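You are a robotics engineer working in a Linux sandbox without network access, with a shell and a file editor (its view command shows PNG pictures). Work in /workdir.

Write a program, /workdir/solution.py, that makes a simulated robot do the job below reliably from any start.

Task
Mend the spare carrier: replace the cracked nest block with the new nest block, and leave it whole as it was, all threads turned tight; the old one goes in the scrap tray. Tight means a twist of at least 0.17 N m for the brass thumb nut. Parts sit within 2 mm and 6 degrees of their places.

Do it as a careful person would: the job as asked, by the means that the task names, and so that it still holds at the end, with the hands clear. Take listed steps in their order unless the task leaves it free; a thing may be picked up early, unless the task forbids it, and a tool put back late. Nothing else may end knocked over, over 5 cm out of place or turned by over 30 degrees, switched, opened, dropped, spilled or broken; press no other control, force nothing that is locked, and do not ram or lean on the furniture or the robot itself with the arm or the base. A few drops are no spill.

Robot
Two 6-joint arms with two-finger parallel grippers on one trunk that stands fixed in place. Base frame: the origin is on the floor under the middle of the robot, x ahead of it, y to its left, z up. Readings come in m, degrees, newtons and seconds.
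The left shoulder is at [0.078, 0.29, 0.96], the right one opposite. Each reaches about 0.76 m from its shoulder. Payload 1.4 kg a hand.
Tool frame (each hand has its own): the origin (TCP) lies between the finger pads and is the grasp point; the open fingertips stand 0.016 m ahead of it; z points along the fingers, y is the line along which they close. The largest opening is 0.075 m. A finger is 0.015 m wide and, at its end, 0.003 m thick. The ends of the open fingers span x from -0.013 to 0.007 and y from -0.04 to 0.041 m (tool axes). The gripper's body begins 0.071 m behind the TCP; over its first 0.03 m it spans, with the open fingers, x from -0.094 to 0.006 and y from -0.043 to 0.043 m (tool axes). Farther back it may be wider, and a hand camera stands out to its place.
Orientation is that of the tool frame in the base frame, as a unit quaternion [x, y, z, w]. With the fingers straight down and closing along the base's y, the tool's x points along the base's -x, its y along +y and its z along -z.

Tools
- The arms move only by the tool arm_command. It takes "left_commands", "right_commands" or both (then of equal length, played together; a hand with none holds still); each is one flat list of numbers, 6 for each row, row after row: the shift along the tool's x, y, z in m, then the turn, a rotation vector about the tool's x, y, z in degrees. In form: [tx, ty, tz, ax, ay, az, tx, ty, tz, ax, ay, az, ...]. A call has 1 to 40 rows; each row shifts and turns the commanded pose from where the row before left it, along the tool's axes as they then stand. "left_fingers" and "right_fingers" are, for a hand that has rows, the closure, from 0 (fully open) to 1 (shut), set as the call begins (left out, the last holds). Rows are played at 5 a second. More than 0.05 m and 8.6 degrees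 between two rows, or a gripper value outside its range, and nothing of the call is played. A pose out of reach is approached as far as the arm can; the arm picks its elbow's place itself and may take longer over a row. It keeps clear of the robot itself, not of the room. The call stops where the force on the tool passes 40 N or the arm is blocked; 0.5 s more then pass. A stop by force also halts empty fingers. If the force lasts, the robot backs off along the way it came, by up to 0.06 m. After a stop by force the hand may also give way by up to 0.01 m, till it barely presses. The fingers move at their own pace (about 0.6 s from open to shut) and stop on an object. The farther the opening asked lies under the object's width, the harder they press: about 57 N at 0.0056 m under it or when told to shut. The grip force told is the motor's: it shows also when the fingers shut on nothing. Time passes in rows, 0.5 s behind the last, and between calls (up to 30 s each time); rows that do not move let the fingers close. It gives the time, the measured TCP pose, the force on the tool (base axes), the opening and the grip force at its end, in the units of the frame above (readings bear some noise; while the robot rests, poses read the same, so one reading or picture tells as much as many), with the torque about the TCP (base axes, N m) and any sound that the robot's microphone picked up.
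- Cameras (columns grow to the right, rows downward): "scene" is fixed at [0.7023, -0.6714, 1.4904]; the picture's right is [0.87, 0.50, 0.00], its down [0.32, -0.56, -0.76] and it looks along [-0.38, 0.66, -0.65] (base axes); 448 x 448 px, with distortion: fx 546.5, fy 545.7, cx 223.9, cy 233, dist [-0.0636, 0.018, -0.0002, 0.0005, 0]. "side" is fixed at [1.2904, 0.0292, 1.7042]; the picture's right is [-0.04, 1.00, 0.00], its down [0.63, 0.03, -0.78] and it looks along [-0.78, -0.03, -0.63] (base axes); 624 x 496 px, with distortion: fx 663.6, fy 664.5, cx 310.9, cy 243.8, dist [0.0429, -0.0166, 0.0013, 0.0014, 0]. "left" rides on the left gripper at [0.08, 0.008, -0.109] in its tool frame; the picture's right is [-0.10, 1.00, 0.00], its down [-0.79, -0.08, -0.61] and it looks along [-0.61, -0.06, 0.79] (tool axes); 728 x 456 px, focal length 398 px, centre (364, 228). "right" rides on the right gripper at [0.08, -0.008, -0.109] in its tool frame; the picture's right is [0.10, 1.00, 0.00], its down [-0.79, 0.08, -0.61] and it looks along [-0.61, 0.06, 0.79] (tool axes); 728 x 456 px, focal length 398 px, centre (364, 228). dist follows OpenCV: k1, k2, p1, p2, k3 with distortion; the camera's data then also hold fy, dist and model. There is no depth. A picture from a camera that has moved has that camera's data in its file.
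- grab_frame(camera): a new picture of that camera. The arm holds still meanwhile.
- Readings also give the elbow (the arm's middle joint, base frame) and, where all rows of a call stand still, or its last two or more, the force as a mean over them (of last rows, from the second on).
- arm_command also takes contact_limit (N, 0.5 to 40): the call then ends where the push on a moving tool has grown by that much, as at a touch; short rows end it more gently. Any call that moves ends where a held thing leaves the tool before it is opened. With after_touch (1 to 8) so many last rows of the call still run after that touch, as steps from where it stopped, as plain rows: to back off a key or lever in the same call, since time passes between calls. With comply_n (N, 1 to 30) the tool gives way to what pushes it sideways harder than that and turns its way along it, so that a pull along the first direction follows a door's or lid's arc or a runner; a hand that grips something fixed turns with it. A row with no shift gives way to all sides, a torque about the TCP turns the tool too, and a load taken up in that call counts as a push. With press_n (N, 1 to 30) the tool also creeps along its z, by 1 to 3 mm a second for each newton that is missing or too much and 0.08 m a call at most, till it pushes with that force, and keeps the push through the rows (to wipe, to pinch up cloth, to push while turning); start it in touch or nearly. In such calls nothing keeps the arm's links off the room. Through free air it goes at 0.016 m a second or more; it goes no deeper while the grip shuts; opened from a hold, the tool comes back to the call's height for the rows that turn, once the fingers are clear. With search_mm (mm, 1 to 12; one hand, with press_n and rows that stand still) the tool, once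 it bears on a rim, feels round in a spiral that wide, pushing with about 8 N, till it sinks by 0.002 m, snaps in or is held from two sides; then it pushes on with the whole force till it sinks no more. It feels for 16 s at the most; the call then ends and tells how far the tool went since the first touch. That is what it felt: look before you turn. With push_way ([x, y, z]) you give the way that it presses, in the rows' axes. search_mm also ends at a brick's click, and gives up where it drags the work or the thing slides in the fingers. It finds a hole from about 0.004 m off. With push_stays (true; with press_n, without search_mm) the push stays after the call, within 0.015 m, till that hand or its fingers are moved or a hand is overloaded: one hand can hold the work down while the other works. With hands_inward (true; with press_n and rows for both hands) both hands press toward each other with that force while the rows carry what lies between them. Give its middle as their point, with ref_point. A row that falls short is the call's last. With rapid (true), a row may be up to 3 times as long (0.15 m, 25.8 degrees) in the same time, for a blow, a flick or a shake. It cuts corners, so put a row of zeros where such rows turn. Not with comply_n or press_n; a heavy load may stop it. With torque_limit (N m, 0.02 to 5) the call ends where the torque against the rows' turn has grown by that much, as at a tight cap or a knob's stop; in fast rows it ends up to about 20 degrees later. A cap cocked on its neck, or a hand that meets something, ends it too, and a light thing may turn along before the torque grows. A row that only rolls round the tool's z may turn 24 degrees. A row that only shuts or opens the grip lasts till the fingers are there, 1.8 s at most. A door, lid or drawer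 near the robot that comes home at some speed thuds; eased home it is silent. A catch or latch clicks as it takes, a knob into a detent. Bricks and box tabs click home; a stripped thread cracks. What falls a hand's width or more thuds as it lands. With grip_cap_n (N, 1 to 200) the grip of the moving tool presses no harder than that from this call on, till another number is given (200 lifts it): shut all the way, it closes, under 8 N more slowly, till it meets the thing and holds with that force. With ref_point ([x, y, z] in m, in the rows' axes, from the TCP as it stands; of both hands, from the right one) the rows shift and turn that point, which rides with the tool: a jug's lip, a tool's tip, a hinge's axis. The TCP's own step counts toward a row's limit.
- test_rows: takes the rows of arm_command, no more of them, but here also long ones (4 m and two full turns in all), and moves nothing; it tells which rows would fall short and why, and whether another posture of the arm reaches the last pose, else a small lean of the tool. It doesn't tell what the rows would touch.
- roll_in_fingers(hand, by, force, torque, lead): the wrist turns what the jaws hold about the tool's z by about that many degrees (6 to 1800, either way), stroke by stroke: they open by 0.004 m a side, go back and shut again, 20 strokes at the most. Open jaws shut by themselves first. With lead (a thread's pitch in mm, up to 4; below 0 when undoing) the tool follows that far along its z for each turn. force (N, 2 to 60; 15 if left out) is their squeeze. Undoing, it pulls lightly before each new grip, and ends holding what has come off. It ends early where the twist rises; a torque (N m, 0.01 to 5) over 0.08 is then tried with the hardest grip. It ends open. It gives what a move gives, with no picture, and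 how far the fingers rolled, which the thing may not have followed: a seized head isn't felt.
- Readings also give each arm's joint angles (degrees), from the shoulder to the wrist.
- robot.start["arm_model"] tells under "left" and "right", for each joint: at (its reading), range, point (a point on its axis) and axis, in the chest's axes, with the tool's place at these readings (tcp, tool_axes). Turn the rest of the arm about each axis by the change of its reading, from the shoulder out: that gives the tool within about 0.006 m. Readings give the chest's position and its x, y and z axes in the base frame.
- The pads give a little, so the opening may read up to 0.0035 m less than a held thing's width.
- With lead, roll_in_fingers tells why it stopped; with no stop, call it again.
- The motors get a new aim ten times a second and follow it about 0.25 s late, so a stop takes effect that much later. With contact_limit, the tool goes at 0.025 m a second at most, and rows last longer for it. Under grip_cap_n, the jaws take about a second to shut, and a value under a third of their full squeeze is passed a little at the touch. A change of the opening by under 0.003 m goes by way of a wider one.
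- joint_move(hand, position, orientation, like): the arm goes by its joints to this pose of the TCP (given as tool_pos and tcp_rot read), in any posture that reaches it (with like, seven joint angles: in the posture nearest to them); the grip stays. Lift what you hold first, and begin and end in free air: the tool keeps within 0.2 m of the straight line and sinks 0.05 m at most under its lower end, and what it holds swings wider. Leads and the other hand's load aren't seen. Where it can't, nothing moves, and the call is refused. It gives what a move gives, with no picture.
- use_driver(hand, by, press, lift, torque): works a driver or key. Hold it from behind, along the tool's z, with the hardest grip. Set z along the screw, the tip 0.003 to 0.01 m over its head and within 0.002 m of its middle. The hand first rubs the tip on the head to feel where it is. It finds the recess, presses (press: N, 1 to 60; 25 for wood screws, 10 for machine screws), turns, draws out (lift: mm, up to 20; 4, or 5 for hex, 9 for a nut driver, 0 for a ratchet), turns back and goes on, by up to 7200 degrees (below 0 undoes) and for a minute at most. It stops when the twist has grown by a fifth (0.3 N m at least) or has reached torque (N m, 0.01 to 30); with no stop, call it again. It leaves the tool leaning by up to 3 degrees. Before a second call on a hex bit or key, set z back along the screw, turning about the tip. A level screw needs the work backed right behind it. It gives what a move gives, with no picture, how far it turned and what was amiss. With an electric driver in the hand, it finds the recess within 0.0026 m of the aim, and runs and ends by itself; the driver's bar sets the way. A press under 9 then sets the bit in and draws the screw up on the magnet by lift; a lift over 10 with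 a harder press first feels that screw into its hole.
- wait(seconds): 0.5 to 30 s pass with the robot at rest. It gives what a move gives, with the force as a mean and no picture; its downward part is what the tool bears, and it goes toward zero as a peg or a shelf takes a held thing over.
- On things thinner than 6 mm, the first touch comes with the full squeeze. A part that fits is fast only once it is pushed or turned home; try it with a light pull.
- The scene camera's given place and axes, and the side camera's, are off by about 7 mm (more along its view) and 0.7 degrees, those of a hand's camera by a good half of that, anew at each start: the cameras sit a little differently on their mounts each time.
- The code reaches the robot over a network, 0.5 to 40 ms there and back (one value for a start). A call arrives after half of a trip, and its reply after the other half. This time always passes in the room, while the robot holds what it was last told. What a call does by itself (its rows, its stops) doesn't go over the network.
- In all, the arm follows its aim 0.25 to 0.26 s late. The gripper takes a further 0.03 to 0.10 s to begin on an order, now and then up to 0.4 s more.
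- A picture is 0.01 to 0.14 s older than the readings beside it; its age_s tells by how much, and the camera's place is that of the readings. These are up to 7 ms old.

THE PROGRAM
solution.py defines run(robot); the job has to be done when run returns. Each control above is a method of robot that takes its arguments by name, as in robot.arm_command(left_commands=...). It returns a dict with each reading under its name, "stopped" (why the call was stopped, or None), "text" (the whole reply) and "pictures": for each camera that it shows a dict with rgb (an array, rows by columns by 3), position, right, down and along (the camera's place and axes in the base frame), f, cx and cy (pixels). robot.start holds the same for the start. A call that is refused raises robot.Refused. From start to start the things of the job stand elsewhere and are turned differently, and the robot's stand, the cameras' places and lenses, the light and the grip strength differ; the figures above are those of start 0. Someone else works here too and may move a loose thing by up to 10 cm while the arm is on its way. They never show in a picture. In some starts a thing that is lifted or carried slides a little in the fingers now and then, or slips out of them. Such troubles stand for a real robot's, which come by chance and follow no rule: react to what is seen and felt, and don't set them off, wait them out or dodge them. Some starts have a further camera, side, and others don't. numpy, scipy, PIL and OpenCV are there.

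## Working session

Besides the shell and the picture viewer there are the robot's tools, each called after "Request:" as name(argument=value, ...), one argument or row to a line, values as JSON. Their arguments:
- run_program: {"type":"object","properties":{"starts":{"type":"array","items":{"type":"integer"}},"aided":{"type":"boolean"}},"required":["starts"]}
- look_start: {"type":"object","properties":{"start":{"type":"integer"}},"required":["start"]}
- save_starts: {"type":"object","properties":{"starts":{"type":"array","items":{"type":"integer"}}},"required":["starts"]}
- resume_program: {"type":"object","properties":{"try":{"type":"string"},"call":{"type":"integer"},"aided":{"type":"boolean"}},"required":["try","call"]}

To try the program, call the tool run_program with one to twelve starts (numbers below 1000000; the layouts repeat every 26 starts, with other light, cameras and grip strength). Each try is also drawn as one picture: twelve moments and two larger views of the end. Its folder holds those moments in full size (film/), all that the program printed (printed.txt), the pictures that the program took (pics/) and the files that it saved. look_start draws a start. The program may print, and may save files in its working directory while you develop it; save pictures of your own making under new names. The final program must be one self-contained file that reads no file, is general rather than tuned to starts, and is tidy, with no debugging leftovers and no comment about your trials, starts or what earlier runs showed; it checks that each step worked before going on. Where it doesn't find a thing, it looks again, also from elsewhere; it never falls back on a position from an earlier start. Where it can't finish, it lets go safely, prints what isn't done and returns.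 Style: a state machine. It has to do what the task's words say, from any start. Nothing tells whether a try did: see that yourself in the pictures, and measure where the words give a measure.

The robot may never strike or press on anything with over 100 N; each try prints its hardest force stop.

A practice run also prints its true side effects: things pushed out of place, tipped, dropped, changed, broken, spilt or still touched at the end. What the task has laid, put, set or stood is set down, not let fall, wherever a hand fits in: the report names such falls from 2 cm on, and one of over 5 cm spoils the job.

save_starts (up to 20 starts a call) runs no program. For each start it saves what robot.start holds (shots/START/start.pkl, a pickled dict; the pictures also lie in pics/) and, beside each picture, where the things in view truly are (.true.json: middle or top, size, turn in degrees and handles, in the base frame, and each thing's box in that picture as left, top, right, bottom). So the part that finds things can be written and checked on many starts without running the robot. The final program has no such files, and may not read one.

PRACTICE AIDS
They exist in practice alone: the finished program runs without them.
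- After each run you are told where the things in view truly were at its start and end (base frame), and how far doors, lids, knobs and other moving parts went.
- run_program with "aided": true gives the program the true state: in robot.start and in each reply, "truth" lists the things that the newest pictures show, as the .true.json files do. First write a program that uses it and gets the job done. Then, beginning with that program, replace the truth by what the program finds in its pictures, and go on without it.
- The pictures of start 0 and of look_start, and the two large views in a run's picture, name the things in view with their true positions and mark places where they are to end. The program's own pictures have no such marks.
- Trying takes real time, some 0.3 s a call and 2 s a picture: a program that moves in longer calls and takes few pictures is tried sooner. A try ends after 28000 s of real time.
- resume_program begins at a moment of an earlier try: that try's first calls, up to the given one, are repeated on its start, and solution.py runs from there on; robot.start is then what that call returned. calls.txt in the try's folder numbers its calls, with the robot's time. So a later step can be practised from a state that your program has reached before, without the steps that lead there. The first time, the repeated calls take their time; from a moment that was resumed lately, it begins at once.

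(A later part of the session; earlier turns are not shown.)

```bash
        """The fingers across a strap's heel, leaning outward so that they keep off the nut."""
        carrier = self.carrier if carrier is None else carrier
        return carrier @ Bench.strap_pose(self.end, angle, height) @ grip_pose(0, 20.3, 10.8, -90, pitch)

    def swing(self, goal, rest):
        """Takes a strap by its heel, lifts it against the nut, swings it to an angle and lays it down."""
        bench, end = self.bench, self.end
        arm = self.use(OWN_HAND[end])
        pitch = first(pitch for pitch in (33, 37, 41) if arm.room(
            *[self.heel_pose(pitch, angle, height) for angle in (0, 45, 90) for height in (0, 40)]) > ROOM)
        if pitch is None:
            raise Trouble('a strap clamp is out of reach')
        bench.unsure.add(('strap', end))
        arm.jaws(33)
        angle = wrap(end * heading(bench.parts['strap', end][1]) - 60, 180) + 60
        for _ in range(3):
            arm.travel(self.heel_pose(pitch, angle, 42))
            view, before = bench.see(arm), angle
            angle, height = bench.strap_state(view, end)
            if abs(angle - before) < 15:
                break
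        if not self.lies(angle, height, goal, rest):
            top = STRAP_FOOT + bench.nut_rise(view, end)
            self.take_heel(pitch, angle, height)
            self.lift_heel(pitch, angle, top)
            turn = np.linspace(angle, goal, int(abs(goal - angle) / 7) + 2)[1:]
            arm.move(*[self.heel_pose(pitch, step, top + 4) for step in turn])
            self.lay_heel(pitch, goal, rest, top)
            arm.jaws(31)
            arm.move(self.heel_pose(pitch, goal, rest) @ at(z=-22), self.heel_pose(pitch, goal, 42), pace=8)
            angle, height = bench.strap_state(bench.see(arm), end)
        if not self.lies(angle, height, goal, rest):
            raise Trouble('the strap lies at %.0f degrees and %.0f mm, not at %.0f and %.0f' % (angle, height, goal, rest))
        bench.unsure.discard(('strap', end))

    @staticmethod
    def lies(angle, height, goal, rest):
        return abs(angle - goal) < (4.2 if rest else 6) and abs(height - rest) < 2

    def take_heel(self, pitch, angle, height):
        arm = self.arm
        arm.move(self.heel_pose(pitch, angle, height) @ at(z=-14), pace=10)
        arm.settle(self.heel_pose(pitch, angle, height) @ at(z=-14), 1.5, 2, 4)
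        self.bench.see(arm)
        arm.move(self.heel_pose(pitch, angle, height), pace=4)
        arm.settle(self.heel_pose(pitch, angle, height), 1.2, 1.0, 4)
        arm.jaws(0, STRAP_GRIP)
        self.check_heel()

    def check_heel(self):
        if not 16.5 < self.arm.opening < 21:
            raise Trouble('the fingers are %.0f mm apart, not on the strap' % self.arm.opening)

    def heel_height(self, pitch, angle):
        return offset(self.arm.pose @ inv(self.heel_pose(pitch, angle, 0)) @ self.carrier, self.carrier)[2]

    def lift_heel(self, pitch, angle, top):
        arm = self.arm
        start = self.bench.parts['strap', self.end][1][2, 3] - arm.pose[2, 3]
        for extra in (4, 7):
            arm.move(self.heel_pose(pitch, angle, top + extra), pace=4)
            self.bench.see(arm)
            self.check_heel()
            if (start + arm.pose[2, 3]) / MM > top - 1.0:
                return
        raise Trouble('the strap does not rise to the nut')

    def lay_heel(self, pitch, angle, rest, top):
        """Lowers the strap; where it stays on a lug or an edge, it is rocked to and fro."""
        arm = self.arm
        self.check_heel()
        self.bench.see(arm)
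        arm.settle(self.heel_pose(pitch, angle, top - 0.5), 1.0, 2.5, 3)
        for rock in (0, 4, -4, 8, -8):
            arm.move(self.heel_pose(pitch, angle + rock, rest - 2), pace=4)
            if rock:
                arm.move(self.heel_pose(pitch, angle, rest - 2), pace=4)
            if arm.miss(self.heel_pose(pitch, angle, rest))[2] > -2 * MM:
                break
        arm.settle(self.heel_pose(pitch, angle, rest), 1.2, 3, 2)

    # ------------------------------------------------------------ the blocks

    @staticmethod
    def block_grip(block, pitch):
        """The fingers on the two ends of a block's raised middle."""
        return block @ grip_pose(3, 0, 18, 0, pitch)

    def over(self, block, pitch):
        return self.block_grip(level(block[:2, 3], PLATE + (HOVER - 18) * MM, heading(block)), pitch)

    def in_tray(self, block):
        x, y, z = offset(block, self.tray)[:3]
        return abs(x) < 48 and abs(y) < 60 and z < 20

    def seated(self, block):
        miss = offset(forward_of(block, heading(self.carrier)), self.carrier)
        return (np.abs(miss) < (1.5, 1.5, 1.5, 2, 2.5, 2.5)).all()

    def find_tray(self, near=None):
        """Finds the scrap tray, with the arms out of the way if need be."""
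        bench = self.bench
        self.tray = first(bench.spot_tray(view) for view in bench.overviews())
        if self.tray is None and self.in_hand is None:
            for arm in self.arms.values():
                self.park(arm)
            self.tray = first(bench.spot_tray(view) for views in (bench.overviews(), self.sweep()) for view in views)
        if self.tray is None:
            self.carry(*self.route(self.carrier @ at(LANE, 0, CARRY))) if self.in_hand is not None else None
            raise Trouble('the scrap tray is not to be seen')

    def find_block(self):
        """Finds a loose block: where it was last, else by the fixed cameras, else by looking along the bench."""
        bench, last, self.block = self.bench, self.block, None
        if last is not None and self.arm.hand not in self.parked:
            self.view_from_above(last)
            self.block = bench.spot_block(self.arm.look(), self.wanted, last)
        if self.block is not None:
            return
        for views in (bench.overviews(), self.cleared(), self.sweep()):
            rough = first(bench.spot_block(view, self.wanted) for view in views)
            if rough is not None:
                self.use(min(self.arms, key=lambda hand: np.linalg.norm(self.arms[hand].chain.points[0, :2] - rough[:2, 3])))
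                self.view_from_above(rough)
                self.block = bench.spot_block(self.arm.look(), self.wanted, rough)
                if self.block is not None:
                    return
        raise Trouble('the %s block is not to be seen' % self.wanted)

    def cleared(self):
        """Pictures from the fixed cameras with both arms out of the way."""
        for arm in self.arms.values():
            self.park(arm)
        yield from self.bench.overviews()

    def see_block(self):
        """The block's pose afresh, from the hand above it."""
        bench, arm = self.bench, self.arm
        if 'block' in bench.parts:
            bench.see(arm)
            return self.carrier @ bench.parts['block'][1]
        view = arm.look()
        poses = [self.block @ at(z=z, yaw=yaw) for z in (-4, 0, 4) for yaw in (-6, -3, 0, 3, 6)]
        pose = bench.block_near(view, self.wanted, poses, 16, spread(8, 4, 2, 4))
        if pose is None:
            raise Trouble('the block is no longer where it was')
        upright = np.degrees(np.arccos(pose[2, 2])) < 4
        return levelled(pose, pose[2, 3]) if upright else pose

    def spot_in_tray(self, arm, tray, in_hand):
        """Where in the scrap tray the arm can best set the block down, or None."""
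        spots = []
        for x, y in ((0, 0), (-8, 0), (0, 20), (0, -20), (-8, 20), (-8, -20)):
            for yaw in range(-75, 76, 15):
                spot = level(apply(forward_of(tray), (x * MM, y * MM, 0))[:2], TABLE + TRAY_FLOOR_HEIGHT * MM, yaw)
                room = arm.room(*[lifted(spot, z) @ inv(in_hand) for z in (0, 55)])
                if room > ROOM:
                    spots.append((min(room, 18) - 0.3 * abs(x) - 0.1 * abs(y) - 0.03 * abs(yaw), len(spots), spot))
        return max(spots)[2] if spots else None

    def plan_pick(self):
        """The hand, its pitch and its heading for taking the block, and whether it gets to the goal with it."""
        plans = []
        for hand, arm in self.arms.items():
            carrier = self.bench.known.get(hand, self.bench.carrier)
            for block in (self.block, self.block @ at(yaw=180)):
                for pitch in (28, 33, 38):
                    grip = self.block_grip(block, pitch)
                    room = arm.room(grip, self.over(block, pitch))
                    camera = offset(grip @ arm.mount, carrier)
                    if room < ROOM or camera[2] < 75 and np.hypot(camera[0], abs(camera[1]) - STUD) < 55:
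                        continue
                    in_hand = inv(grip) @ block
                    if self.wanted == OLD:
                        direct = self.spot_in_tray(arm, self.tray, in_hand) is not None
                    else:
                        direct = arm.room(*[carrier @ at(z=z) @ inv(in_hand) for z in (0, 38)]) > ROOM
                    worth = 100 * direct + min(room, 15) - pitch + 5 * (hand == self.arm.hand) - 0.05 * abs(heading(block))
                    plans.append((worth, hand, pitch, heading(block), direct))
        if not plans:
            raise Trouble('the block is out of reach')
        return max(plans)[1:]

    def route(self, goal):
        """Poses for a held block that lead to a goal round the front of the nuts, or else over them."""
        start = self.arm.pose @ self.in_hand
        (x0, y0), (x1, y1) = offset(start, self.carrier)[:2], offset(goal, self.carrier)[:2]
        turn = heading(self.carrier)
        if np.hypot(x1 - x0, y1 - y0) < 30 or min(abs(y0), abs(y1)) > 115 and y0 * y1 > 0:
            return [goal]
        between = abs(x0) < 25 and abs(y0) < 5 and abs(wrap(heading(start) - turn)) < 6
        if not between and x0 > LANE + 10 and abs(y0) < 125:
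            high = PLATE + 0.05
            return [level(start[:2, 3], high, heading(start)), level(goal[:2, 3], high, heading(goal)), goal]
        height = max(start[2, 3], goal[2, 3]) if not between else PLATE + CARRY * MM
        entry = level(apply(self.carrier, (LANE * MM, np.clip(y0, -125, 125) * MM, 0))[:2], height, turn)
        leave = level(apply(self.carrier, (LANE * MM, np.clip(y1, -100, 100) * MM, 0))[:2], goal[2, 3], turn)
        return [entry, leave, goal]

    def carry(self, *poses, pace=14.0):
        """Moves the held block through poses, and checks that it is still held."""
        arm = self.arm
        try:
            arm.move(*[pose @ inv(self.in_hand) for pose in poses], pace=pace)
        finally:
            self.block = arm.pose @ self.in_hand
        if arm.opening < 38:
            raise Trouble('the block has slipped out of the fingers')

    def hold_at(self, pose, within):
        self.carry(self.carrier @ pose, pace=6)
        self.arm.settle(self.carrier @ pose @ inv(self.in_hand), within, 1.2)

    def measure_in_hand(self, view):
        """Finds how the block sits in the fingers, where it may have slid or tipped."""
        tool = self.arm.pose
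        held = tool @ self.in_hand
        pinch = inv(held) @ tool @ at(z=8)
        poses = [held @ pinch @ at(pitch=pitch) @ inv(pinch) @ at(z=z) for pitch in range(-18, 19, 3) for z in (-6, -3, 0, 3)]
        sigma = np.r_[np.array([4, 1.0, 4]) * MM, np.radians([1.5, 6, 1.5])]
        pose, share, count = view.match(BLOCK, poses, 6, sigma)
        if share < 0.45 or count < 40:
            raise Trouble('the block is not seen in the fingers')
        self.in_hand = inv(view.pose @ inv(self.arm.mount)) @ pose

    def see_held(self):
        self.measure_in_hand(self.bench.see(self.arm, [(BLOCK, self.arm.pose @ self.in_hand)]))

    def press_home(self):
        """Lowers the block from just over the pins, circling a little if it does not sink; tells if it is down."""
        for radius in (0, 1.2, 2.4):
            circle = [at(radius * np.cos(a), radius * np.sin(a), 2) for a in np.arange(8 * (radius > 0)) * np.pi / 4]
            self.carry(*[self.carrier @ pose for pose in circle + [at(z=-3)]], pace=2.5)
            if offset(self.block, self.carrier)[2] < 2:
                self.see_held()
                miss = offset(self.arm.pose @ self.in_hand, self.carrier)
                if miss[2] < 1.5 and np.abs(miss[3:5]).max() < 3:
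                    return True
        return False

    def set_down(self, spot):
        """Presses the block lightly on to what bears it, lets go and lifts the hand clear."""
        arm = self.arm
        self.carry(lifted(spot, -3), pace=3)
        arm.move(arm.pose)
        arm.jaws(57)
        self.in_hand = None
        arm.move(lifted(arm.pose, 20), pace=7)
        self.back_off()


def run(robot):
    Job(robot).run()
E
sed -i 's/^import cv2$/from types import SimpleNamespace\n\nimport cv2/' core.py
cat > plan_test.py <<'E'
import sys; sys.path.append('/workdir/dev')
from job import *; from dbg import *
import json,glob,time
def truth(s):
    T={}
    for f in glob.glob(f'/workdir/shots/{s}/pics/*.true.json'):
        for t in json.load(open(f))['things']:
            if 'centre' in t: T[t['name']]=t
    return T
class Fake:
    def __init__(s,d): s.start=d
    def grab_frame(s,camera): return s.start
def P(t,z): return level(t['centre'],z,wrap(t['yaw']+90,180))
if __name__=='__main__':
  for s in range(26):
    d=pickle.load(open(f'/workdir/shots/{s}/start.pkl','rb')); T=truth(s); j=Job(Fake(d)); t0=time.time()
    C=P(T['spare carrier'],PLATE)@at(8); j.bench.carrier=C; o=[s,(C[:2,3]*1e3).round()]
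    for j.end in (1,-1):
        j.arm=j.arms[OWN_HAND[j.end]]
        o.append(j.plan_turns((10,15,20,25),220))
        o.append([round(j.arm.room(*[j.heel_pose(p,a,h) for a in (0,45,90) for h in (0,40)])) for p in (33,37,41)])
    j.tray=P(T['scrap tray'],TABLE)@at(8); j.block=C; j.wanted=OLD; p=j.plan_pick(); o.append((p[0],p[1],round(p[2]),p[3]))
    j.block=P(T['new nest block'],T['new nest block']['centre'][2]-.014); j.wanted=NEW; p=j.plan_pick(); o.append((p[0],p[1],round(p[2]),bool(p[3])))
    print(*o,round(time.time()-t0,1))
E
python3 plan_test.py
```

```text
0 [476.  10.] ('left', 10, -135.0, 75.0) [36, 39, 41] ('right', 10, -55.0, 120.0) [36, 40, 43] ('right', 28, 0, True) ('left', 28, -94, True) 7.6
1 [376.  60.] ('left', 10, -140.0, 80.0) [40, 36, 32] ('left', 10, -150.0, 65.0) [52, 52, 47] ('right', 28, 0, True) ('left', 28, -91, True) 5.5
2 [526. 110.] ('left', 10, -110.0, 75.0) [21, 21, 22] ('left', 25, -85.0, 30.0) [-90, -8, 5] ('left', 33, 0, True) ('left', 28, -17, True) 7.2
3 [476. -90.] ('right', 15, -50.0, 115.0) [27, 32, 37] ('right', 10, -65.0, 110.0) [31, 32, 33] ('right', 28, 0, True) ('right', 33, -3, True) 6.5
4 [426.  10.] ('left', 10, -145.0, 75.0) [44, 46, 47] ('right', 10, -55.0, 125.0) [44, 48, 50] ('right', 28, 0, True) ('left', 28, -16, True) 5.7
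5 [426. -90.] ('right', 10, -50.0, 125.0) [45, 50, 54] ('right', 10, -65.0, 110.0) [38, 39, 39] ('right', 28, 0, True) ('left', 28, -12, True) 6.9
6 [476. 110.] ('left', 10, -130.0, 90.0) [30, 30, 31] ('left', 10, -130.0, 70.0) [22, 28, 33] ('left', 28, 0, True) ('left', 28, -10, True) 6.2
7 [476.  10.] ('left', 10, -135.0, 75.0) [36, 39, 42] ('right', 10, -55.0, 120.0) [36, 40, 43] ('right', 28, 0, True) ('left', 28, -34, True) 7.5
8 [376. -40.] ('left', 10, -150.0, 65.0) [52, 49, 44] ('right', 10, -55.0, 120.0) [42, 38, 34] ('right', 28, 0, True) ('right', 33, 37, True) 5.9
9 [426.  10.] ('left', 10, -145.0, 75.0) [44, 46, 47] ('right', 10, -55.0, 125.0) [44, 48, 50] ('right', 28, 0, True) ('left', 28, 83, True) 6.4
10 [426. -90.] ('right', 10, -50.0, 125.0) [45, 50, 54] ('right', 10, -65.0, 110.0) [38, 39, 39] ('right', 28, 0, True) ('left', 28, 31, True) 6.8
11 [476. -40.] ('left', 20, -100.0, 35.0) [36, 40, 44] ('right', 10, -60.0, 115.0) [35, 37, 39] ('right', 28, 0, True) ('left', 28, -16, True) 8.1
12 [426.  10.] ('left', 10, -145.0, 75.0) [44, 46, 47] ('right', 10, -55.0, 125.0) [44, 48, 50] ('right', 28, 0, True) ('left', 28, 22, True) 7.2
13 [476. -90.] ('right', 15, -50.0, 115.0) [27, 32, 37] ('right', 10, -65.0, 110.0) [31, 32, 33] ('right', 28, 0, True) ('right', 28, -2, True) 8.4
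14 [426. 110.] ('left', 10, -130.0, 90.0) [36, 36, 34] ('left', 10, -145.0, 75.0) [42, 47, 51] ('left', 28, 0, True) ('left', 28, 15, True) 7.3
15 [476. -40.] ('left', 20, -100.0, 30.0) [36, 40, 44] ('right', 10, -60.0, 115.0) [35, 37, 39] ('right', 28, 0, True) ('left', 28, -19, True) 9.2
16 [476.  60.] ('left', 10, -135.0, 85.0) [34, 35, 37] ('right', 20, -15.0, 90.0) [33, 37, 41] ('right', 33, 0, True) ('left', 28, 29, True) 8.8
17 [426.  60.] ('left', 10, -135.0, 80.0) [40, 42, 43] ('left', 10, -150.0, 70.0) [45, 50, 53] ('right', 28, 0, True) ('left', 28, -66, True) 7.9
18 [426. -40.] ('left', 10, -150.0, 70.0) [45, 49, 52] ('right', 10, -60.0, 120.0) [42, 44, 44] ('right', 28, 0, True) ('left', 28, 80, True) 7.6
19 [376.  60.] ('left', 10, -140.0, 80.0) [40, 36, 32] ('left', 10, -150.0, 65.0) [52, 52, 47] ('right', 28, 0, True) ('left', 28, 16, True) 5.6
20 [426. -40.] ('left', 10, -150.0, 70.0) [45, 49, 52] ('right', 10, -60.0, 115.0) [42, 44, 44] ('right', 28, 0, True) ('left', 28, 0, True) 7.1
21 [476. 110.] ('left', 10, -130.0, 90.0) [30, 30, 31] ('left', 10, -130.0, 70.0) [22, 28, 33] ('left', 28, 0, True) ('left', 28, 14, True) 6.7
22 [476. 110.] ('left', 10, -130.0, 90.0) [30, 30, 31] ('left', 10, -130.0, 70.0) [22, 28, 33] ('left', 28, 0, True) ('left', 28, 18, True) 7.1
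23 [476. -40.] ('left', 20, -100.0, 35.0) [36, 40, 44] ('right', 10, -60.0, 115.0) [35, 37, 39] ('right', 28, 0, True) ('left', 28, 15, True) 8.9
24 [476.  60.] ('left', 10, -135.0, 85.0) [33, 35, 37] ('right', 20, -15.0, 90.0) [33, 37, 41] ('right', 33, 0, True) ('left', 28, 1, True) 8.6
25 [376.  60.] ('left', 10, -140.0, 80.0) [40, 36, 32] ('left', 10, -150.0, 65.0) [52, 52, 48] ('right', 28, 0, True) ('left', 28, 45, True) 6.2
```

```bash
cd /workdir; ls; ls dev runs; wc -l dev/*.py; cat dev/core.py
```

```text
dev
pics
runs
shots
solution.py
start0
dev:
X.pkl
__pycache__
ba.py
core.py
dbg.py
err1.py
err2.py
exp.py
fing.py
fing2.py
geo1.py
geo2.py
grid.py
job.py
kin.py
lib.py
lst.py
m.png
mont.py
plan_test.py
poses6.pkl
poses6b.pkl
t.py
t2.py
t3.py
trk.py

runs:
003_start0
004_start0
005_start1
006_start1
007_start4
008_start0
009_start2
010_start1
011_start1
012_start1
013_start1
014_start1
    38 dev/ba.py
   677 dev/core.py
    31 dev/dbg.py
    24 dev/err1.py
    17 dev/err2.py
    41 dev/exp.py
    19 dev/fing.py
    54 dev/fing2.py
    25 dev/geo1.py
    47 dev/geo2.py
    15 dev/grid.py
   824 dev/job.py
    42 dev/kin.py
    23 dev/lib.py
     9 dev/lst.py
    14 dev/mont.py
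    24 dev/plan_test.py
    25 dev/t.py
    19 dev/t2.py
    21 dev/t3.py
    91 dev/trk.py
  2080 total
from types import SimpleNamespace

import cv2
import numpy as np
from scipy.spatial.transform import Rotation

MM = 0.001
TABLE = 0.800
PLATE = TABLE + 0.022
inv = np.linalg.inv


class Trouble(Exception):
    """A step has not worked; the message says what was seen or felt."""


# ---------------------------------------------------------------- poses

def rotation(vector):
    return cv2.Rodrigues(np.asarray(vector, float))[0]


def rotation_vector(matrix):
    return Rotation.from_matrix(matrix).as_rotvec()


def frame(turn, place):
    pose = np.eye(4)
    pose[:3, :3], pose[:3, 3] = turn, place
    return pose


def at(x=0.0, y=0.0, z=0.0, yaw=0.0, pitch=0.0, roll=0.0):
    """A pose from millimetres and degrees."""
    turn = Rotation.from_euler('ZYX', [yaw, pitch, roll], degrees=True).as_matrix()
    return frame(turn, np.array([x, y, z], float) * MM)


def twist(step):
    """A pose from a shift and a rotation vector."""
    return frame(rotation(step[3:]), step[:3])


def untwist(pose):
    return np.r_[pose[:3, 3], rotation_vector(pose[:3, :3])]


def nudged(pose, step):
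    """The pose shifted and turned about its own origin, in the outer axes."""
    return frame(rotation(step[3:]) @ pose[:3, :3], pose[:3, 3] + step[:3])


def gap(pose, goal):
    """The step that nudges pose into goal."""
    return np.r_[goal[:3, 3] - pose[:3, 3], rotation_vector(goal[:3, :3] @ pose[:3, :3].T)]


def apply(pose, points):
    return np.asarray(points) @ pose[:3, :3].T + pose[:3, 3]


def offset(pose, origin):
    """Where a pose lies from another, in that one's axes: millimetres and degrees."""
    step = untwist(inv(origin) @ pose)
    return np.r_[step[:3] / MM, np.degrees(step[3:])]


def heading(pose):
    return np.degrees(np.arctan2(pose[1, 0], pose[0, 0]))


def wrap(angle, period=360.0):
    return (angle + period / 2) % period - period / 2


def spread(shift, lift, tilt, yaw):
    """Standard deviations of a pose, from millimetres and degrees."""
    return np.r_[np.array([shift, shift, lift]) * MM, np.radians([tilt, tilt, yaw])]


# ---------------------------------------------------------------- outlines of the things

class Outline:
    """Edge points of a thing, and the solids that hide what lies behind it (given in mm)."""

    def __init__(self, parts=()):
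        self.points, self.tangents, self.bright = (np.zeros((0, 3)) for _ in range(3))
        self.boxes, self.discs, self.parts = [], [], list(parts)
        for shape, pose in parts:
            self.add(apply(pose, shape.points) / MM, shape.tangents @ pose[:3, :3].T, shape.bright @ pose[:3, :3].T)

    def add(self, points, tangents, bright):
        self.points = np.vstack([self.points, points * MM])
        self.tangents = np.vstack([self.tangents, np.broadcast_to(tangents, points.shape)])
        self.bright = np.vstack([self.bright, np.broadcast_to(bright, points.shape)])

    def line(self, a, b, bright=(0, 0, 0), step=2.5):
        a, b = np.array(a, float), np.array(b, float)
        length = np.linalg.norm(b - a)
        count = max(1, round(length / step))
        self.add(a + np.outer((np.arange(count) + 0.5) / count, b - a), (b - a) / length, bright)

    def rect(self, x0, x1, y0, y1, z, inside=0, step=2.5):
        """inside: 1 where the inside is the brighter, -1 where it is the darker."""
        self.line((x0, y0, z), (x0, y1, z), (inside, 0, 0), step)
        self.line((x1, y0, z), (x1, y1, z), (-inside, 0, 0), step)
        self.line((x0, y0, z), (x1, y0, z), (0, inside, 0), step)
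        self.line((x0, y1, z), (x1, y1, z), (0, -inside, 0), step)

    def posts(self, x, y, z0, z1):
        """The four upright edges of a box round the origin."""
        for corner in ((x, y), (x, -y), (-x, y), (-x, -y)):
            self.line((*corner, z0), (*corner, z1), step=2)

    def circle(self, x, y, z, radius, inside=0, count=16):
        angles = np.arange(count) * 2 * np.pi / count
        out = np.c_[np.cos(angles), np.sin(angles), np.zeros(count)]
        self.add(np.array([x, y, z]) + radius * out, np.cross([0, 0, 1], out), -inside * out)

    def box(self, x0, x1, y0, y1, z0, z1):
        self.boxes.append(np.sort(np.array([(x0, y0, z0), (x1, y1, z1)]) * MM, axis=0))

    def disc(self, x, y, z0, z1, radius):
        self.discs.append(np.array([x, y, z0, z1, radius]) * MM)

    def hides(self, points, eye, skin=0.0002):
        rays = eye - points
        rays[np.abs(rays) < 1e-9] = 1e-9
        hidden = np.zeros(len(points), bool)
        for shape, pose in self.parts:
            hidden |= shape.hides(apply(inv(pose), points), apply(inv(pose), eye))
        for low, high in self.boxes:
            a, b = (low + skin - points) / rays, (high - skin - points) / rays
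            hidden |= np.maximum(a, b).min(1) > np.minimum(a, b).max(1).clip(0)
        for x, y, z0, z1, radius in self.discs:
            aside = points[:, :2] - (x, y)
            square, mixed = (rays[:, :2] ** 2).sum(1), (aside * rays[:, :2]).sum(1)
            root = np.sqrt((mixed ** 2 - square * ((aside ** 2).sum(1) - (radius - skin) ** 2)).clip(0))
            a, b = (z0 + skin - points[:, 2]) / rays[:, 2], (z1 - skin - points[:, 2]) / rays[:, 2]
            enter = np.maximum((-mixed - root) / square, np.minimum(a, b)).clip(0)
            hidden |= np.minimum((-mixed + root) / square, np.maximum(a, b)) > enter
        return hidden


STUD = 52.0
STRAP_FOOT, STRAP_TOP, NUT_HEIGHT = 10.0, 22.0, 14.0
PINS = ((-12, 30), (12, -30))


def carrier_outline():
    """Origin: the middle of the plate's top; y runs along the straps; the label is at -x."""
    shape = Outline()
    shape.rect(-79.7, 79.7, -79.7, 79.7, -1.2, -1, 4)
    shape.box(-79, 79, -79, 79, -16, -1.2)
    shape.rect(-70.6, -57.4, -32.15, 32.15, 0.1, 1)
    for end in (-1, 1):
        shape.box(-15, 15, 66 * end, 79 * end, 0, 10)
        for side in (-1, 1):
            shape.circle(66 * side, 66 * end, 0.3, 6, 1, 20)
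            shape.box(12 * side, 15 * side, 66 * end, 79 * end, 0, 14)
    return shape


def block_outline():
    """Origin: the middle of the block's foot; y runs along it."""
    shape = Outline()
    shape.rect(-20, 20, -37, 37, 0, 1)
    shape.box(-20, 20, -37, 37, 0, 10)
    shape.rect(-20, 20, -22, 22, 24)
    shape.box(-20, 20, -22, 22, 9, 24)
    shape.rect(-15.9, 15.9, -21.9, 21.9, 28)
    shape.rect(-13.5, 13.5, -19.5, 19.5, 28)
    shape.rect(-7, 7, -12, 12, 24.1, -1, 2)
    shape.posts(20, 37, 0, 10)
    shape.posts(20, 22, 10, 24)
    for end, (x, y) in zip((1, -1), PINS):
        shape.line((-20, 37 * end, 10), (20, 37 * end, 10))
        shape.circle(x, y, 10, 3.3, -1, 12)
        shape.box(13.5 * end, 15.9 * end, -21.9, 21.9, 23, 28)
        shape.box(-15.9, 15.9, 19.5 * end, 21.9 * end, 23, 28)
        for side in (-1, 1):
            shape.line((20 * side, 22 * end, 10), (20 * side, 37 * end, 10))
    return shape


def strap_outline():
    """Origin: the middle of the strap's underside, on the stud; y runs along it."""
    shape = Outline()
    shape.rect(-10, 10, -26, 26, 12, 0, 1.5)
    shape.rect(-10, 10, -26, 26, 0.2, 0, 2.5)
    shape.posts(10, 26, 0, 12)
    shape.box(-10, 10, -26, 26, 0, 12)
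    return shape


def nut_outline():
    """Origin: the middle of the nut's underside."""
    shape = Outline()
    shape.circle(0, 0, 13.3, 12, 0, 48)
    shape.circle(0, 0, 0.5, 12, 0, 48)
    shape.circle(0, 0, 14, 3.3, -1, 16)
    shape.disc(0, 0, 0, 13.3, 12)
    return shape


def tray_outline():
    """The scrap tray. Origin: the middle of its foot; y runs along it."""
    shape = Outline()
    for side in (-1, 1):
        for inset, z in ((0, 31.5), (3, 31.5), (0, 1.5)):
            shape.line(((62 - inset) * side, -66, z), ((62 - inset) * side, 66, z), step=4)
            shape.line((-53, (75 - inset) * side, z), (53, (75 - inset) * side, z), step=4)
        shape.box(59 * side, 62 * side, -72, 72, 0, 31.5)
        shape.box(-59, 59, 72 * side, 75 * side, 0, 31.5)
    shape.box(-61, 61, -74, 74, 0, 4)
    return shape


CARRIER, BLOCK, STRAP, NUT, TRAY = carrier_outline(), block_outline(), strap_outline(), nut_outline(), tray_outline()
HUES = {'yellow': (36.5, 66), 'brown': (23.5, 36.5), 'orange': (10, 27)}
FINGERTIP = 14.5


def finger_corners(opening, side):
    """Tip (inner, outer), kink, shoulder, the tip's far corner, and the pad's far end, in tool axes."""
    corners = np.array([(6.1, -0.2, 15.2), (6.1, 2.73, 15.2), (6.39, 7.42, -12.08),
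                        (6.13, 21.46, -45), (-8.22, -0.2, 13.5), (-45.9, 1.84, -30)])
    return (corners + (0, opening / 2, 0)) * (1, side, 1)


def finger_outline(opening):
    shape = Outline()
    for side in (-1, 1):
        corners = finger_corners(opening, side)
        for a, b, step in ((0, 1, 1), (1, 2, 2), (2, 3, 2.2), (0, 4, 3), (4, 5, 3)):
            shape.line(corners[a], corners[b], step=step)
    return shape


# ---------------------------------------------------------------- pictures

PLAN_CELL = 2.0
PLAN = np.arange(0.1, 0.85, PLAN_CELL * MM), np.arange(-0.65, 0.65, PLAN_CELL * MM)


class View:
    """A picture with its camera's pose; outlines are searched for and fitted in it."""

    def __init__(self, picture):
        self.rgb = np.ascontiguousarray(picture['rgb'], np.uint8)
        axes = np.array([picture['right'], picture['down'], picture['along']]).T
        self.pose = frame(Rotation.from_matrix(axes).as_matrix(), picture['position'])
        self.focal = np.array([picture['f'], picture.get('fy', picture['f'])])
        self.centre = np.array([picture['cx'], picture['cy']])
        if picture.get('dist') is not None:
            lens = np.array([[self.focal[0], 0, self.centre[0]], [0, self.focal[1], self.centre[1]], [0, 0, 1]])
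            self.rgb = cv2.undistort(self.rgb, lens, np.array(picture['dist'], float))
        self.lab = cv2.GaussianBlur(cv2.cvtColor(self.rgb.astype(np.float32) / 255, cv2.COLOR_RGB2Lab), (0, 0), 0.7)
        self.free = np.zeros(self.rgb.shape[:2], np.uint8)
        self.free[3:-3, 3:-3] = 1
        self.edge_maps = {}

    def project(self, points):
        """Pixels of points that are given in the camera's axes."""
        return points[..., :2] / points[..., 2:].clip(0.01) * self.focal + self.centre

    def cells(self, pixels):
        rows, columns = self.free.shape
        whole = np.rint(pixels).astype(int)
        return whole[..., 1].clip(0, rows - 1), whole[..., 0].clip(0, columns - 1)

    def mask_fingers(self, mount, opening):
        cover = np.zeros_like(self.free)
        cover[380:] = 1
        for side in (-1, 1):
            corners = self.project(apply(inv(mount), finger_corners(opening, side) * MM))
            tip, outer, kink, shoulder, far, end = corners
            polygon = [far, tip, outer, kink, shoulder, 3 * shoulder - 2 * kink, 3 * end - 2 * far]
            cv2.fillPoly(cover, [np.rint(polygon).astype(np.int32)], 1)
        self.free[cv2.dilate(cover, np.ones((9, 9), np.uint8)) > 0] = 0

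    def colour(self, name):
        """For each pixel: 1 where it has the named colour."""
        hue, saturation, value = cv2.split(cv2.cvtColor(
            cv2.GaussianBlur(self.rgb, (0, 0), 0.7).astype(np.float32) / 255, cv2.COLOR_RGB2HSV))
        low, high = HUES[name]
        return ((hue > low) & (hue < high) & (value > 0.12) & (self.free > 0)) * ((saturation - 0.3) / 0.1).clip(0, 1)

    def share_of(self, name, pose, points):
        """The share of these points of a thing (mm) that show the named colour, fingers aside."""
        cells = self.cells(self.project(apply(inv(self.pose) @ pose, np.array(points) * MM)))
        return float(self.colour(name)[cells].sum() / max(1, self.free[cells].sum()))

    def patches(self, name, height, area):
        """Places of patches of a colour on a level plane, those nearest to the area (square mm) first."""
        grid = np.dstack([*np.meshgrid(*PLAN, indexing='ij'), np.full((len(PLAN[0]), len(PLAN[1])), height)])
        pixels = self.project(apply(inv(self.pose), grid)).clip(-9, 9999).astype(np.float32)
        plan = cv2.remap(self.colour(name).astype(np.float32), pixels, None, cv2.INTER_LINEAR)
        mask = cv2.morphologyEx((plan > 0.5).astype(np.uint8), cv2.MORPH_CLOSE, np.ones((3, 3)))
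        mask = cv2.morphologyEx(mask, cv2.MORPH_OPEN, np.ones((3, 3)))
        found = []
        for contour in cv2.findContours(mask, cv2.RETR_EXTERNAL, cv2.CHAIN_APPROX_SIMPLE)[0]:
            misfit = abs(np.log((cv2.contourArea(cv2.convexHull(contour)) * PLAN_CELL ** 2 + 1) / area))
            if misfit < 1.4:
                column, row = cv2.minAreaRect(contour)[0]
                found.append((misfit, (PLAN[0][0] + row * PLAN_CELL * MM, PLAN[1][0] + column * PLAN_CELL * MM)))
        return [place for _, place in sorted(found)]

    def unhidden(self, shape, pose, others):
        clear = np.ones(len(shape.points), bool)
        for solid, place in [(shape, pose), *others]:
            back = inv(place)
            clear &= ~solid.hides(apply(back @ pose, shape.points), apply(back, self.pose[:3, 3]))
        return clear

    def normals(self, shape, pose, chosen):
        """Pixels of the chosen edge points, their normals, and the side that should be the brighter."""
        local = inv(self.pose) @ pose
        points = shape.points[chosen]
        pixels = self.project(apply(local, points))
        along = self.project(apply(local, points + 1e-4 * shape.tangents[chosen])) - pixels
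        normals = along[:, ::-1] * (-1, 1) / (np.linalg.norm(along, axis=1, keepdims=True) + 1e-12)
        brighter = self.project(apply(local, points + 1e-4 * shape.bright[chosen])) - pixels
        return pixels, normals, np.sign((brighter * normals).sum(1))

    def edges(self, blur):
        """For each of eight directions: how much of an edge lies across it near each pixel."""
        if blur not in self.edge_maps:
            dx, dy = cv2.Sobel(self.lab, -1, 1, 0) / 8, cv2.Sobel(self.lab, -1, 0, 1) / 8
            angles = np.arange(8) * np.pi / 8
            across = np.array([np.linalg.norm(dx * np.cos(a) + dy * np.sin(a), axis=2) for a in angles], np.float32)
            clean = (across - 1.5 * np.roll(across, 4, axis=0) - 0.2).clip(0)
< truncated lines 403-459 >
...   slope = np.c_[slope, np.cross(own, slope)]
                trust = weights / (1 + (miss / max(0.6, 0.5 * radius * 0.7 ** turn)) ** 2) ** 2
                normal = slope.T @ (slope * trust[:, None]) + np.diag(sigma ** -2.0)
                pose = pose @ twist(np.linalg.solve(normal, slope.T @ (trust * miss) - untwist(back @ pose) / sigma ** 2))
        return pose, float(((np.abs(miss) < 0.9) & (weights > 0.25)).mean()), int(chosen.sum())

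    def match(self, shape, poses, reach, sigma, others=()):
        """Searches and then fits; gives the best of the fits."""
        scale = self.focal[0] * MM / np.linalg.norm(poses[0][:3, 3] - self.pose[:3, 3])
        step = 2.0 if reach > 10 else 1.0
        blur = int(np.clip(round(0.6 * step * scale), 1, 3))
        starts = self.search(shape, poses, reach, step, blur, others, keep=3)
        radii = (3 * blur + 1, 2 * blur + 1, blur + 1, 2, 2)
        return max((self.fit(shape, start, sigma, radii, others) for start in starts), key=lambda fit: fit[1] * fit[2] ** 0.5)


def level(place, height, yaw=0.0):
    """An upright pose at a place on the bench (m)."""
    return frame(at(yaw=yaw)[:3, :3], (place[0], place[1], height))


def levelled(pose, height):
    return level(pose[:2, 3], height, heading(pose))


# ---------------------------------------------------------------- an arm

class Chain:
    """The kinematics of the six moving joints."""
    JOINTS = [0, 1, 3, 4, 5, 6]

    def __init__(self, start, hand):
        model, chest = start['arm_model'][hand], frame(np.array(start['chest axes']).T, start['chest position'])
        self.zero = np.radians(model['at'])[self.JOINTS]
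        self.limits = np.radians(model['range'])[self.JOINTS]
        self.points = apply(chest, model['point'])[self.JOINTS]
        axes = (np.array(model['axis']) @ chest[:3, :3].T)[self.JOINTS]
        self.axes = axes / np.linalg.norm(axes, axis=1, keepdims=True)
        tool = chest @ frame(np.array(model['tool_axes']).T, model['tcp'])
        self.tool = frame(Rotation.from_matrix(tool[:3, :3]).as_matrix(), tool[:3, 3])

    def forward(self, joints):
        """The tool's pose and its Jacobian."""
        moved, points, axes = np.eye(4), np.zeros((6, 3)), np.zeros((6, 3))
        for i, (point, axis) in enumerate(zip(self.points, self.axes)):
            points[i], axes[i] = apply(moved, point), moved[:3, :3] @ axis
            turn = rotation(axis * (joints[i] - self.zero[i]))
            moved = moved @ frame(turn, point - turn @ point)
        pose = moved @ self.tool
        return pose, np.vstack([np.cross(axes, pose[:3, 3] - points).T, axes.T])

    def solve(self, goal, joints):
        for _ in range(40):
            pose, jacobian = self.forward(joints)
            miss = gap(pose, goal)
            if np.abs(miss).max() < 1e-5:
                return joints
            step = np.linalg.solve(jacobian.T @ jacobian + 1e-5 * np.eye(6), jacobian.T @ miss)
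            joints = joints + step * min(1, 0.3 / np.abs(step).max())
        return None


class Arm:
    """Moves a hand to true poses: allows for the joints' friction and for the error of their readings."""
    FRICTION = np.radians([0.3, 1.5, 0.6, 0.5, 0.6, 0.5])
    SMALLEST = np.radians([0.08, 0.7, 0.2, 0.12, 0.12, 0.4])
    STRAIGHTEST = 35.0
    JOINT_ERROR = np.radians([1.2, 1.2, 1.2, 1.5, 1.5, 2.0])
    LOOSE_ERROR = spread(2.5, 2.5, 0.4, 0.4)

    def __init__(self, robot, hand):
        self.robot, self.hand = robot, hand
        self.chain = Chain(robot.start, hand)
        self.lag = np.array([-self.FRICTION, self.FRICTION])
        self.errors = np.zeros(15)
        self.doubt = np.diag(np.r_[self.JOINT_ERROR, self.LOOSE_ERROR, np.ones(3)] ** 2)
        self.note(robot.start)
        self.command, self.last_look = self.read, self.joints
        self.mount = inv(self.read) @ View(robot.start['pictures'][hand]).pose
        self.nominal_mount, self.mount_share, self.astray = self.mount, 0.0, False
        self.calibrate(robot.start['pictures'][hand])

    def note(self, reply):
        self.reply = reply
        self.read = frame(Rotation.from_quat(reply[self.hand + '_tcp_rot']).as_matrix(), reply[self.hand + '_tool_pos'])
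        rough = np.radians(reply[self.hand + '_joint angles'])[Chain.JOINTS]
        fine = self.chain.solve(self.read, rough)
        self.joints = rough if fine is None else fine
        self.opening = reply[self.hand + '_opening'] / MM
        self.force = np.array(reply[self.hand + '_contact_force'])
        self.moment = np.array(reply[self.hand + '_moment'])

    def correction(self, joints):
        return self.chain.forward(joints)[1] @ self.errors[:6] + self.errors[6:12]

    @property
    def pose(self):
        return nudged(self.read, self.correction(self.joints))

    def joints_for(self, goal, near):
        """The joint readings at which the tool truly stands at the goal, or None."""
        for _ in range(2):
            near = self.chain.solve(nudged(goal, -self.correction(near)), near)
            if near is None:
                break
        return near

    def learn(self, carrier, seen, moved):
        """Kalman update of the reading errors from the carrier as seen; gives the carrier's level pose."""
        keep = np.exp(-np.linalg.norm((self.joints - self.last_look) * (1, 1, 1, 1, 1, 0.3)) / 2 - 0.02)
        self.last_look = self.joints
        before = self.pose
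        in_tool = inv(before) @ seen
        fade = np.r_[np.ones(6), np.full(6, keep), np.ones(3)]
        noise = np.r_[np.zeros(6), self.LOOSE_ERROR ** 2 * (1 - keep ** 2), np.ones(3) if moved else spread(0.3, 0, 0, 0.1)[[0, 1, 5]] ** 2]
        self.errors[12:] = 0
        self.errors, self.doubt = self.errors * fade, self.doubt * np.outer(fade, fade) + np.diag(noise)
        gain = None
        for _ in range(3):
            tool = self.pose
            seen = tool @ in_tool
            level = nudged(carrier, np.r_[self.errors[12:14], 0, 0, 0, self.errors[14]])
            if gain is None:
                lever = np.eye(6)
                lever[:3, 3:] = np.cross(np.eye(3), seen[:3, 3] - tool[:3, 3]).T
                slope = np.c_[lever @ self.chain.forward(self.joints)[1], lever, -np.eye(6)[:, [0, 1, 5]]]
                total = slope @ self.doubt @ slope.T + np.diag(spread(0.1, 0.2, 0.15, 0.1) ** 2)
                gain, first = self.doubt @ slope.T @ inv(total), self.errors
                self.doubt = self.doubt - gain @ slope @ self.doubt
            self.errors = first + gain @ (gap(seen, level) + slope @ (self.errors - first))
        return nudged(carrier, np.r_[self.errors[12:14], 0, 0, 0, self.errors[14]])

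    def look(self):
        picture = self.robot.grab_frame(camera=self.hand)['pictures'][self.hand]
        if self.mount_share < 0.85 and self.opening > 70:
            self.calibrate(picture)
        view = View(picture)
        view.pose = self.pose @ self.mount
        view.mask_fingers(self.mount, self.opening)
        return view

    def calibrate(self, picture):
        """Finds where the camera truly sits on the hand, from the outline of the fingers."""
        view = View(picture)
        view.pose = np.eye(4)
        shape = Outline([(finger_outline(self.opening), inv(self.nominal_mount))])
        starts = view.search(shape, [at(z=z) for z in np.arange(-15, 15.1, 1.5)], 9, 0.6, 1, keep=3)
        for start in starts:
            shift, share, _ = view.fit(shape, start, spread(3, 5, 0.3, 0.3), (4, 3, 2, 2), prior=np.eye(4))
            if share > self.mount_share:
                self.mount, self.mount_share = self.nominal_mount @ inv(shift), share

    def posture(self, goal):
        """The joints for a pose, with the elbow up and the wrist unflipped, or None."""
        side, (x, y) = (1 if self.hand == 'left' else -1), goal[:2, 3] - self.chain.points[0, :2]
        swivel = np.arctan2(-side * y, x)
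        roll = np.radians(wrap(heading(goal) - 180)) + side * swivel
        return self.joints_for(goal, np.array([swivel, 0.6, 1.3, 0.9, 1.57, np.clip(roll, -2, 2)]))

    def room(self, *goals):
        """The least angle (degrees) that a joint has to spare at any of these poses."""
        least = 90.0
        for goal in goals:
            joints = self.posture(goal)
            if joints is None:
                return -90.0
            spare = np.minimum(joints - self.chain.limits[:, 0], self.chain.limits[:, 1] - joints)
            least = min(least, np.degrees(spare.min()), np.degrees(joints[2]) - self.STRAIGHTEST)
        return least

    def send(self, commands, **options):
        """Plays one row for each commanded pose."""
        rows, last = [], self.command
        for command in commands:
            whole, origin = gap(last, command), last
            size = max(np.linalg.norm(whole[:3]) / 0.045, np.linalg.norm(whole[3:]) / np.radians(8.3))
            parts = int(size / (3 if options.get('rapid') else 1)) + 1
            for part in range(parts):
                pose = nudged(origin, whole * (part + 1) / parts)
                step = untwist(inv(last) @ pose)
                rows.append((np.r_[step[:3], np.degrees(step[3:])], pose))
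                last = pose
        for first in range(0, len(rows), 40):
            batch = rows[first:first + 40]
            options[self.hand + '_commands'] = [float(value) for row, _ in batch for value in row]
            self.note(self.robot.arm_command(**options))
            self.command = batch[-1][1]
            if self.reply['stopped'] or 'out of reach' in self.reply['text']:
                self.command, self.astray = self.read, True
                raise Trouble('the %s arm stopped short: %s' % (self.hand, self.reply['stopped'] or 'out of reach'))

    def restart(self):
        """Tells the arm, in free air, an absolute pose, so that its command is known again."""
        goal = nudged(self.read, [0, 0, 0.012, 0, 0, 0])
        self.note(self.robot.joint_move(
            hand=self.hand, position=goal[:3, 3].tolist(), like=list(self.reply[self.hand + '_joint angles']),
            orientation=Rotation.from_matrix(goal[:3, :3]).as_quat().tolist()))
        self.command, self.astray = goal, False

    def lead(self):
        """How far the commanded joints are ahead of the read ones."""
        commanded = self.chain.solve(self.command, self.joints)
        return np.zeros(6) if commanded is None else commanded - self.joints

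    def follow(self, path, rest=0, **options):
        """Plays a path of joint readings, each joint's command leading by its friction."""
        joints, lead, commands = self.joints, self.lead(), []
        for after in path:
            lead = np.clip(lead + 4 * (after - joints), self.lag[0], self.lag[1])
            joints = after
            commands.append(self.chain.forward(joints + lead)[0])
        self.send(commands + commands[-1:] * rest, **options)

    def move(self, *goals, pace=20.0, swing=7.5, **options):
        """Goes straight through the goals, by at most pace (mm) and swing (degrees) a row."""
        path, last = [self.joints], self.pose
        for goal in goals:
            whole = gap(last, goal)
            parts = int(max(np.linalg.norm(whole[:3]) / MM / pace, np.degrees(np.linalg.norm(whole[3:])) / swing)) + 1
            for part in range(parts):
                path.append(self.joints_for(nudged(last, whole * (part + 1) / parts), path[-1]))
                if path[-1] is None:
                    raise Trouble('a pose is out of reach of the %s arm' % self.hand)
            last = goal
        self.follow(path[1:], rapid=swing > 8, **options)

    def raised(self, joints, height):
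        """The joints with the shoulder lifted, where need be, till the tool is at that height."""
        joints = joints.copy()
        for _ in range(2):
            pose, jacobian = self.chain.forward(joints)
            joints[1] += max(0, height - pose[2, 3] - self.correction(joints)[2]) / min(jacobian[2, 1], -0.15)
        return joints

    def travel(self, goal):
        """Goes by the joints from one place in free air to another, in an arch."""
        target, start = self.posture(goal), self.pose
        if target is None:
            raise Trouble('a pose is out of reach of the %s arm' % self.hand)
        distance = np.linalg.norm(goal[:3, 3] - start[:3, 3])
        parts = int(max(distance / 0.04, np.abs(target - self.joints).max() / np.radians(12), 2)) + 1
        path = []
        for share in np.arange(1, parts + 1) / parts:
            arch = min(0.04, 0.3 * distance) * min(1, 4 * share, 4 * (1 - share))
            height = start[2, 3] + share * (goal[2, 3] - start[2, 3]) + arch
            path.append(self.raised(self.joints + share * (target - self.joints), height))
        self.follow(path, rapid=True)

    def miss(self, goal):
        return gap(self.pose, goal)

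    def settle(self, goal, within=1.0, height=1.5, tries=6):
        """Works the tool to the goal in free air, with those joints that have far enough to go."""
        weights = np.array([1, 1, 0.7, 0.04, 0.04, 0.06])
        for _ in range(tries):
            miss = self.miss(goal)
            if np.linalg.norm(miss[:2]) < within * MM and abs(miss[2]) < height * MM \
                    and np.linalg.norm(miss[3:]) < np.radians(1.5 * within):
                return
            before, jacobian = self.joints, self.chain.forward(self.joints)[1] * weights[:, None]
            used = np.ones(6, bool)
            while True:
                step = np.zeros(6)
                step[used] = np.linalg.lstsq(jacobian[:, used], miss * weights, rcond=None)[0]
                worth = np.where(used, np.abs(step) / self.SMALLEST, np.inf)
                if worth.min() >= 1 or used.sum() == 1:
                    break
                used[worth.argmin()] = False
            way, middle = ((step > 0).astype(int), np.arange(6)), self.lag.mean(0)
            rest = np.clip(self.lead(), middle - self.FRICTION / 2, middle + self.FRICTION / 2)
            self.send([self.chain.forward(before + np.where(used, step + self.lag[way], rest))[0]])
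            self.lag[way] += used * 0.5 * np.clip(before + step - self.joints, -0.008, 0.008)
            self.lag = np.clip(self.lag, np.outer([-2.2, 0], self.FRICTION), np.outer([0, 2.2], self.FRICTION))

    def jaws(self, opening, force=200.0):
        """Sets the fingers to an opening (mm), pressing with at most that force."""
        closure = float(np.clip(1 - opening / 75.0, 0, 1))
        self.send([self.command], grip_cap_n=force, **{self.hand + '_fingers': closure})


def lifted(pose, height):
    return nudged(pose, [0, 0, height * MM, 0, 0, 0])


def grip_pose(x, y, z, yaw, pitch=0.0, roll=0.0):
    """The tool with the middle of its fingertips at a point (mm), fingers down, the camera toward -x at yaw 0.

    With a pitch the fingers point away from the camera's side."""
    return at(x, y, z, yaw, -pitch, roll) @ at(pitch=180) @ at(1.0, 0, -FINGERTIP)
```

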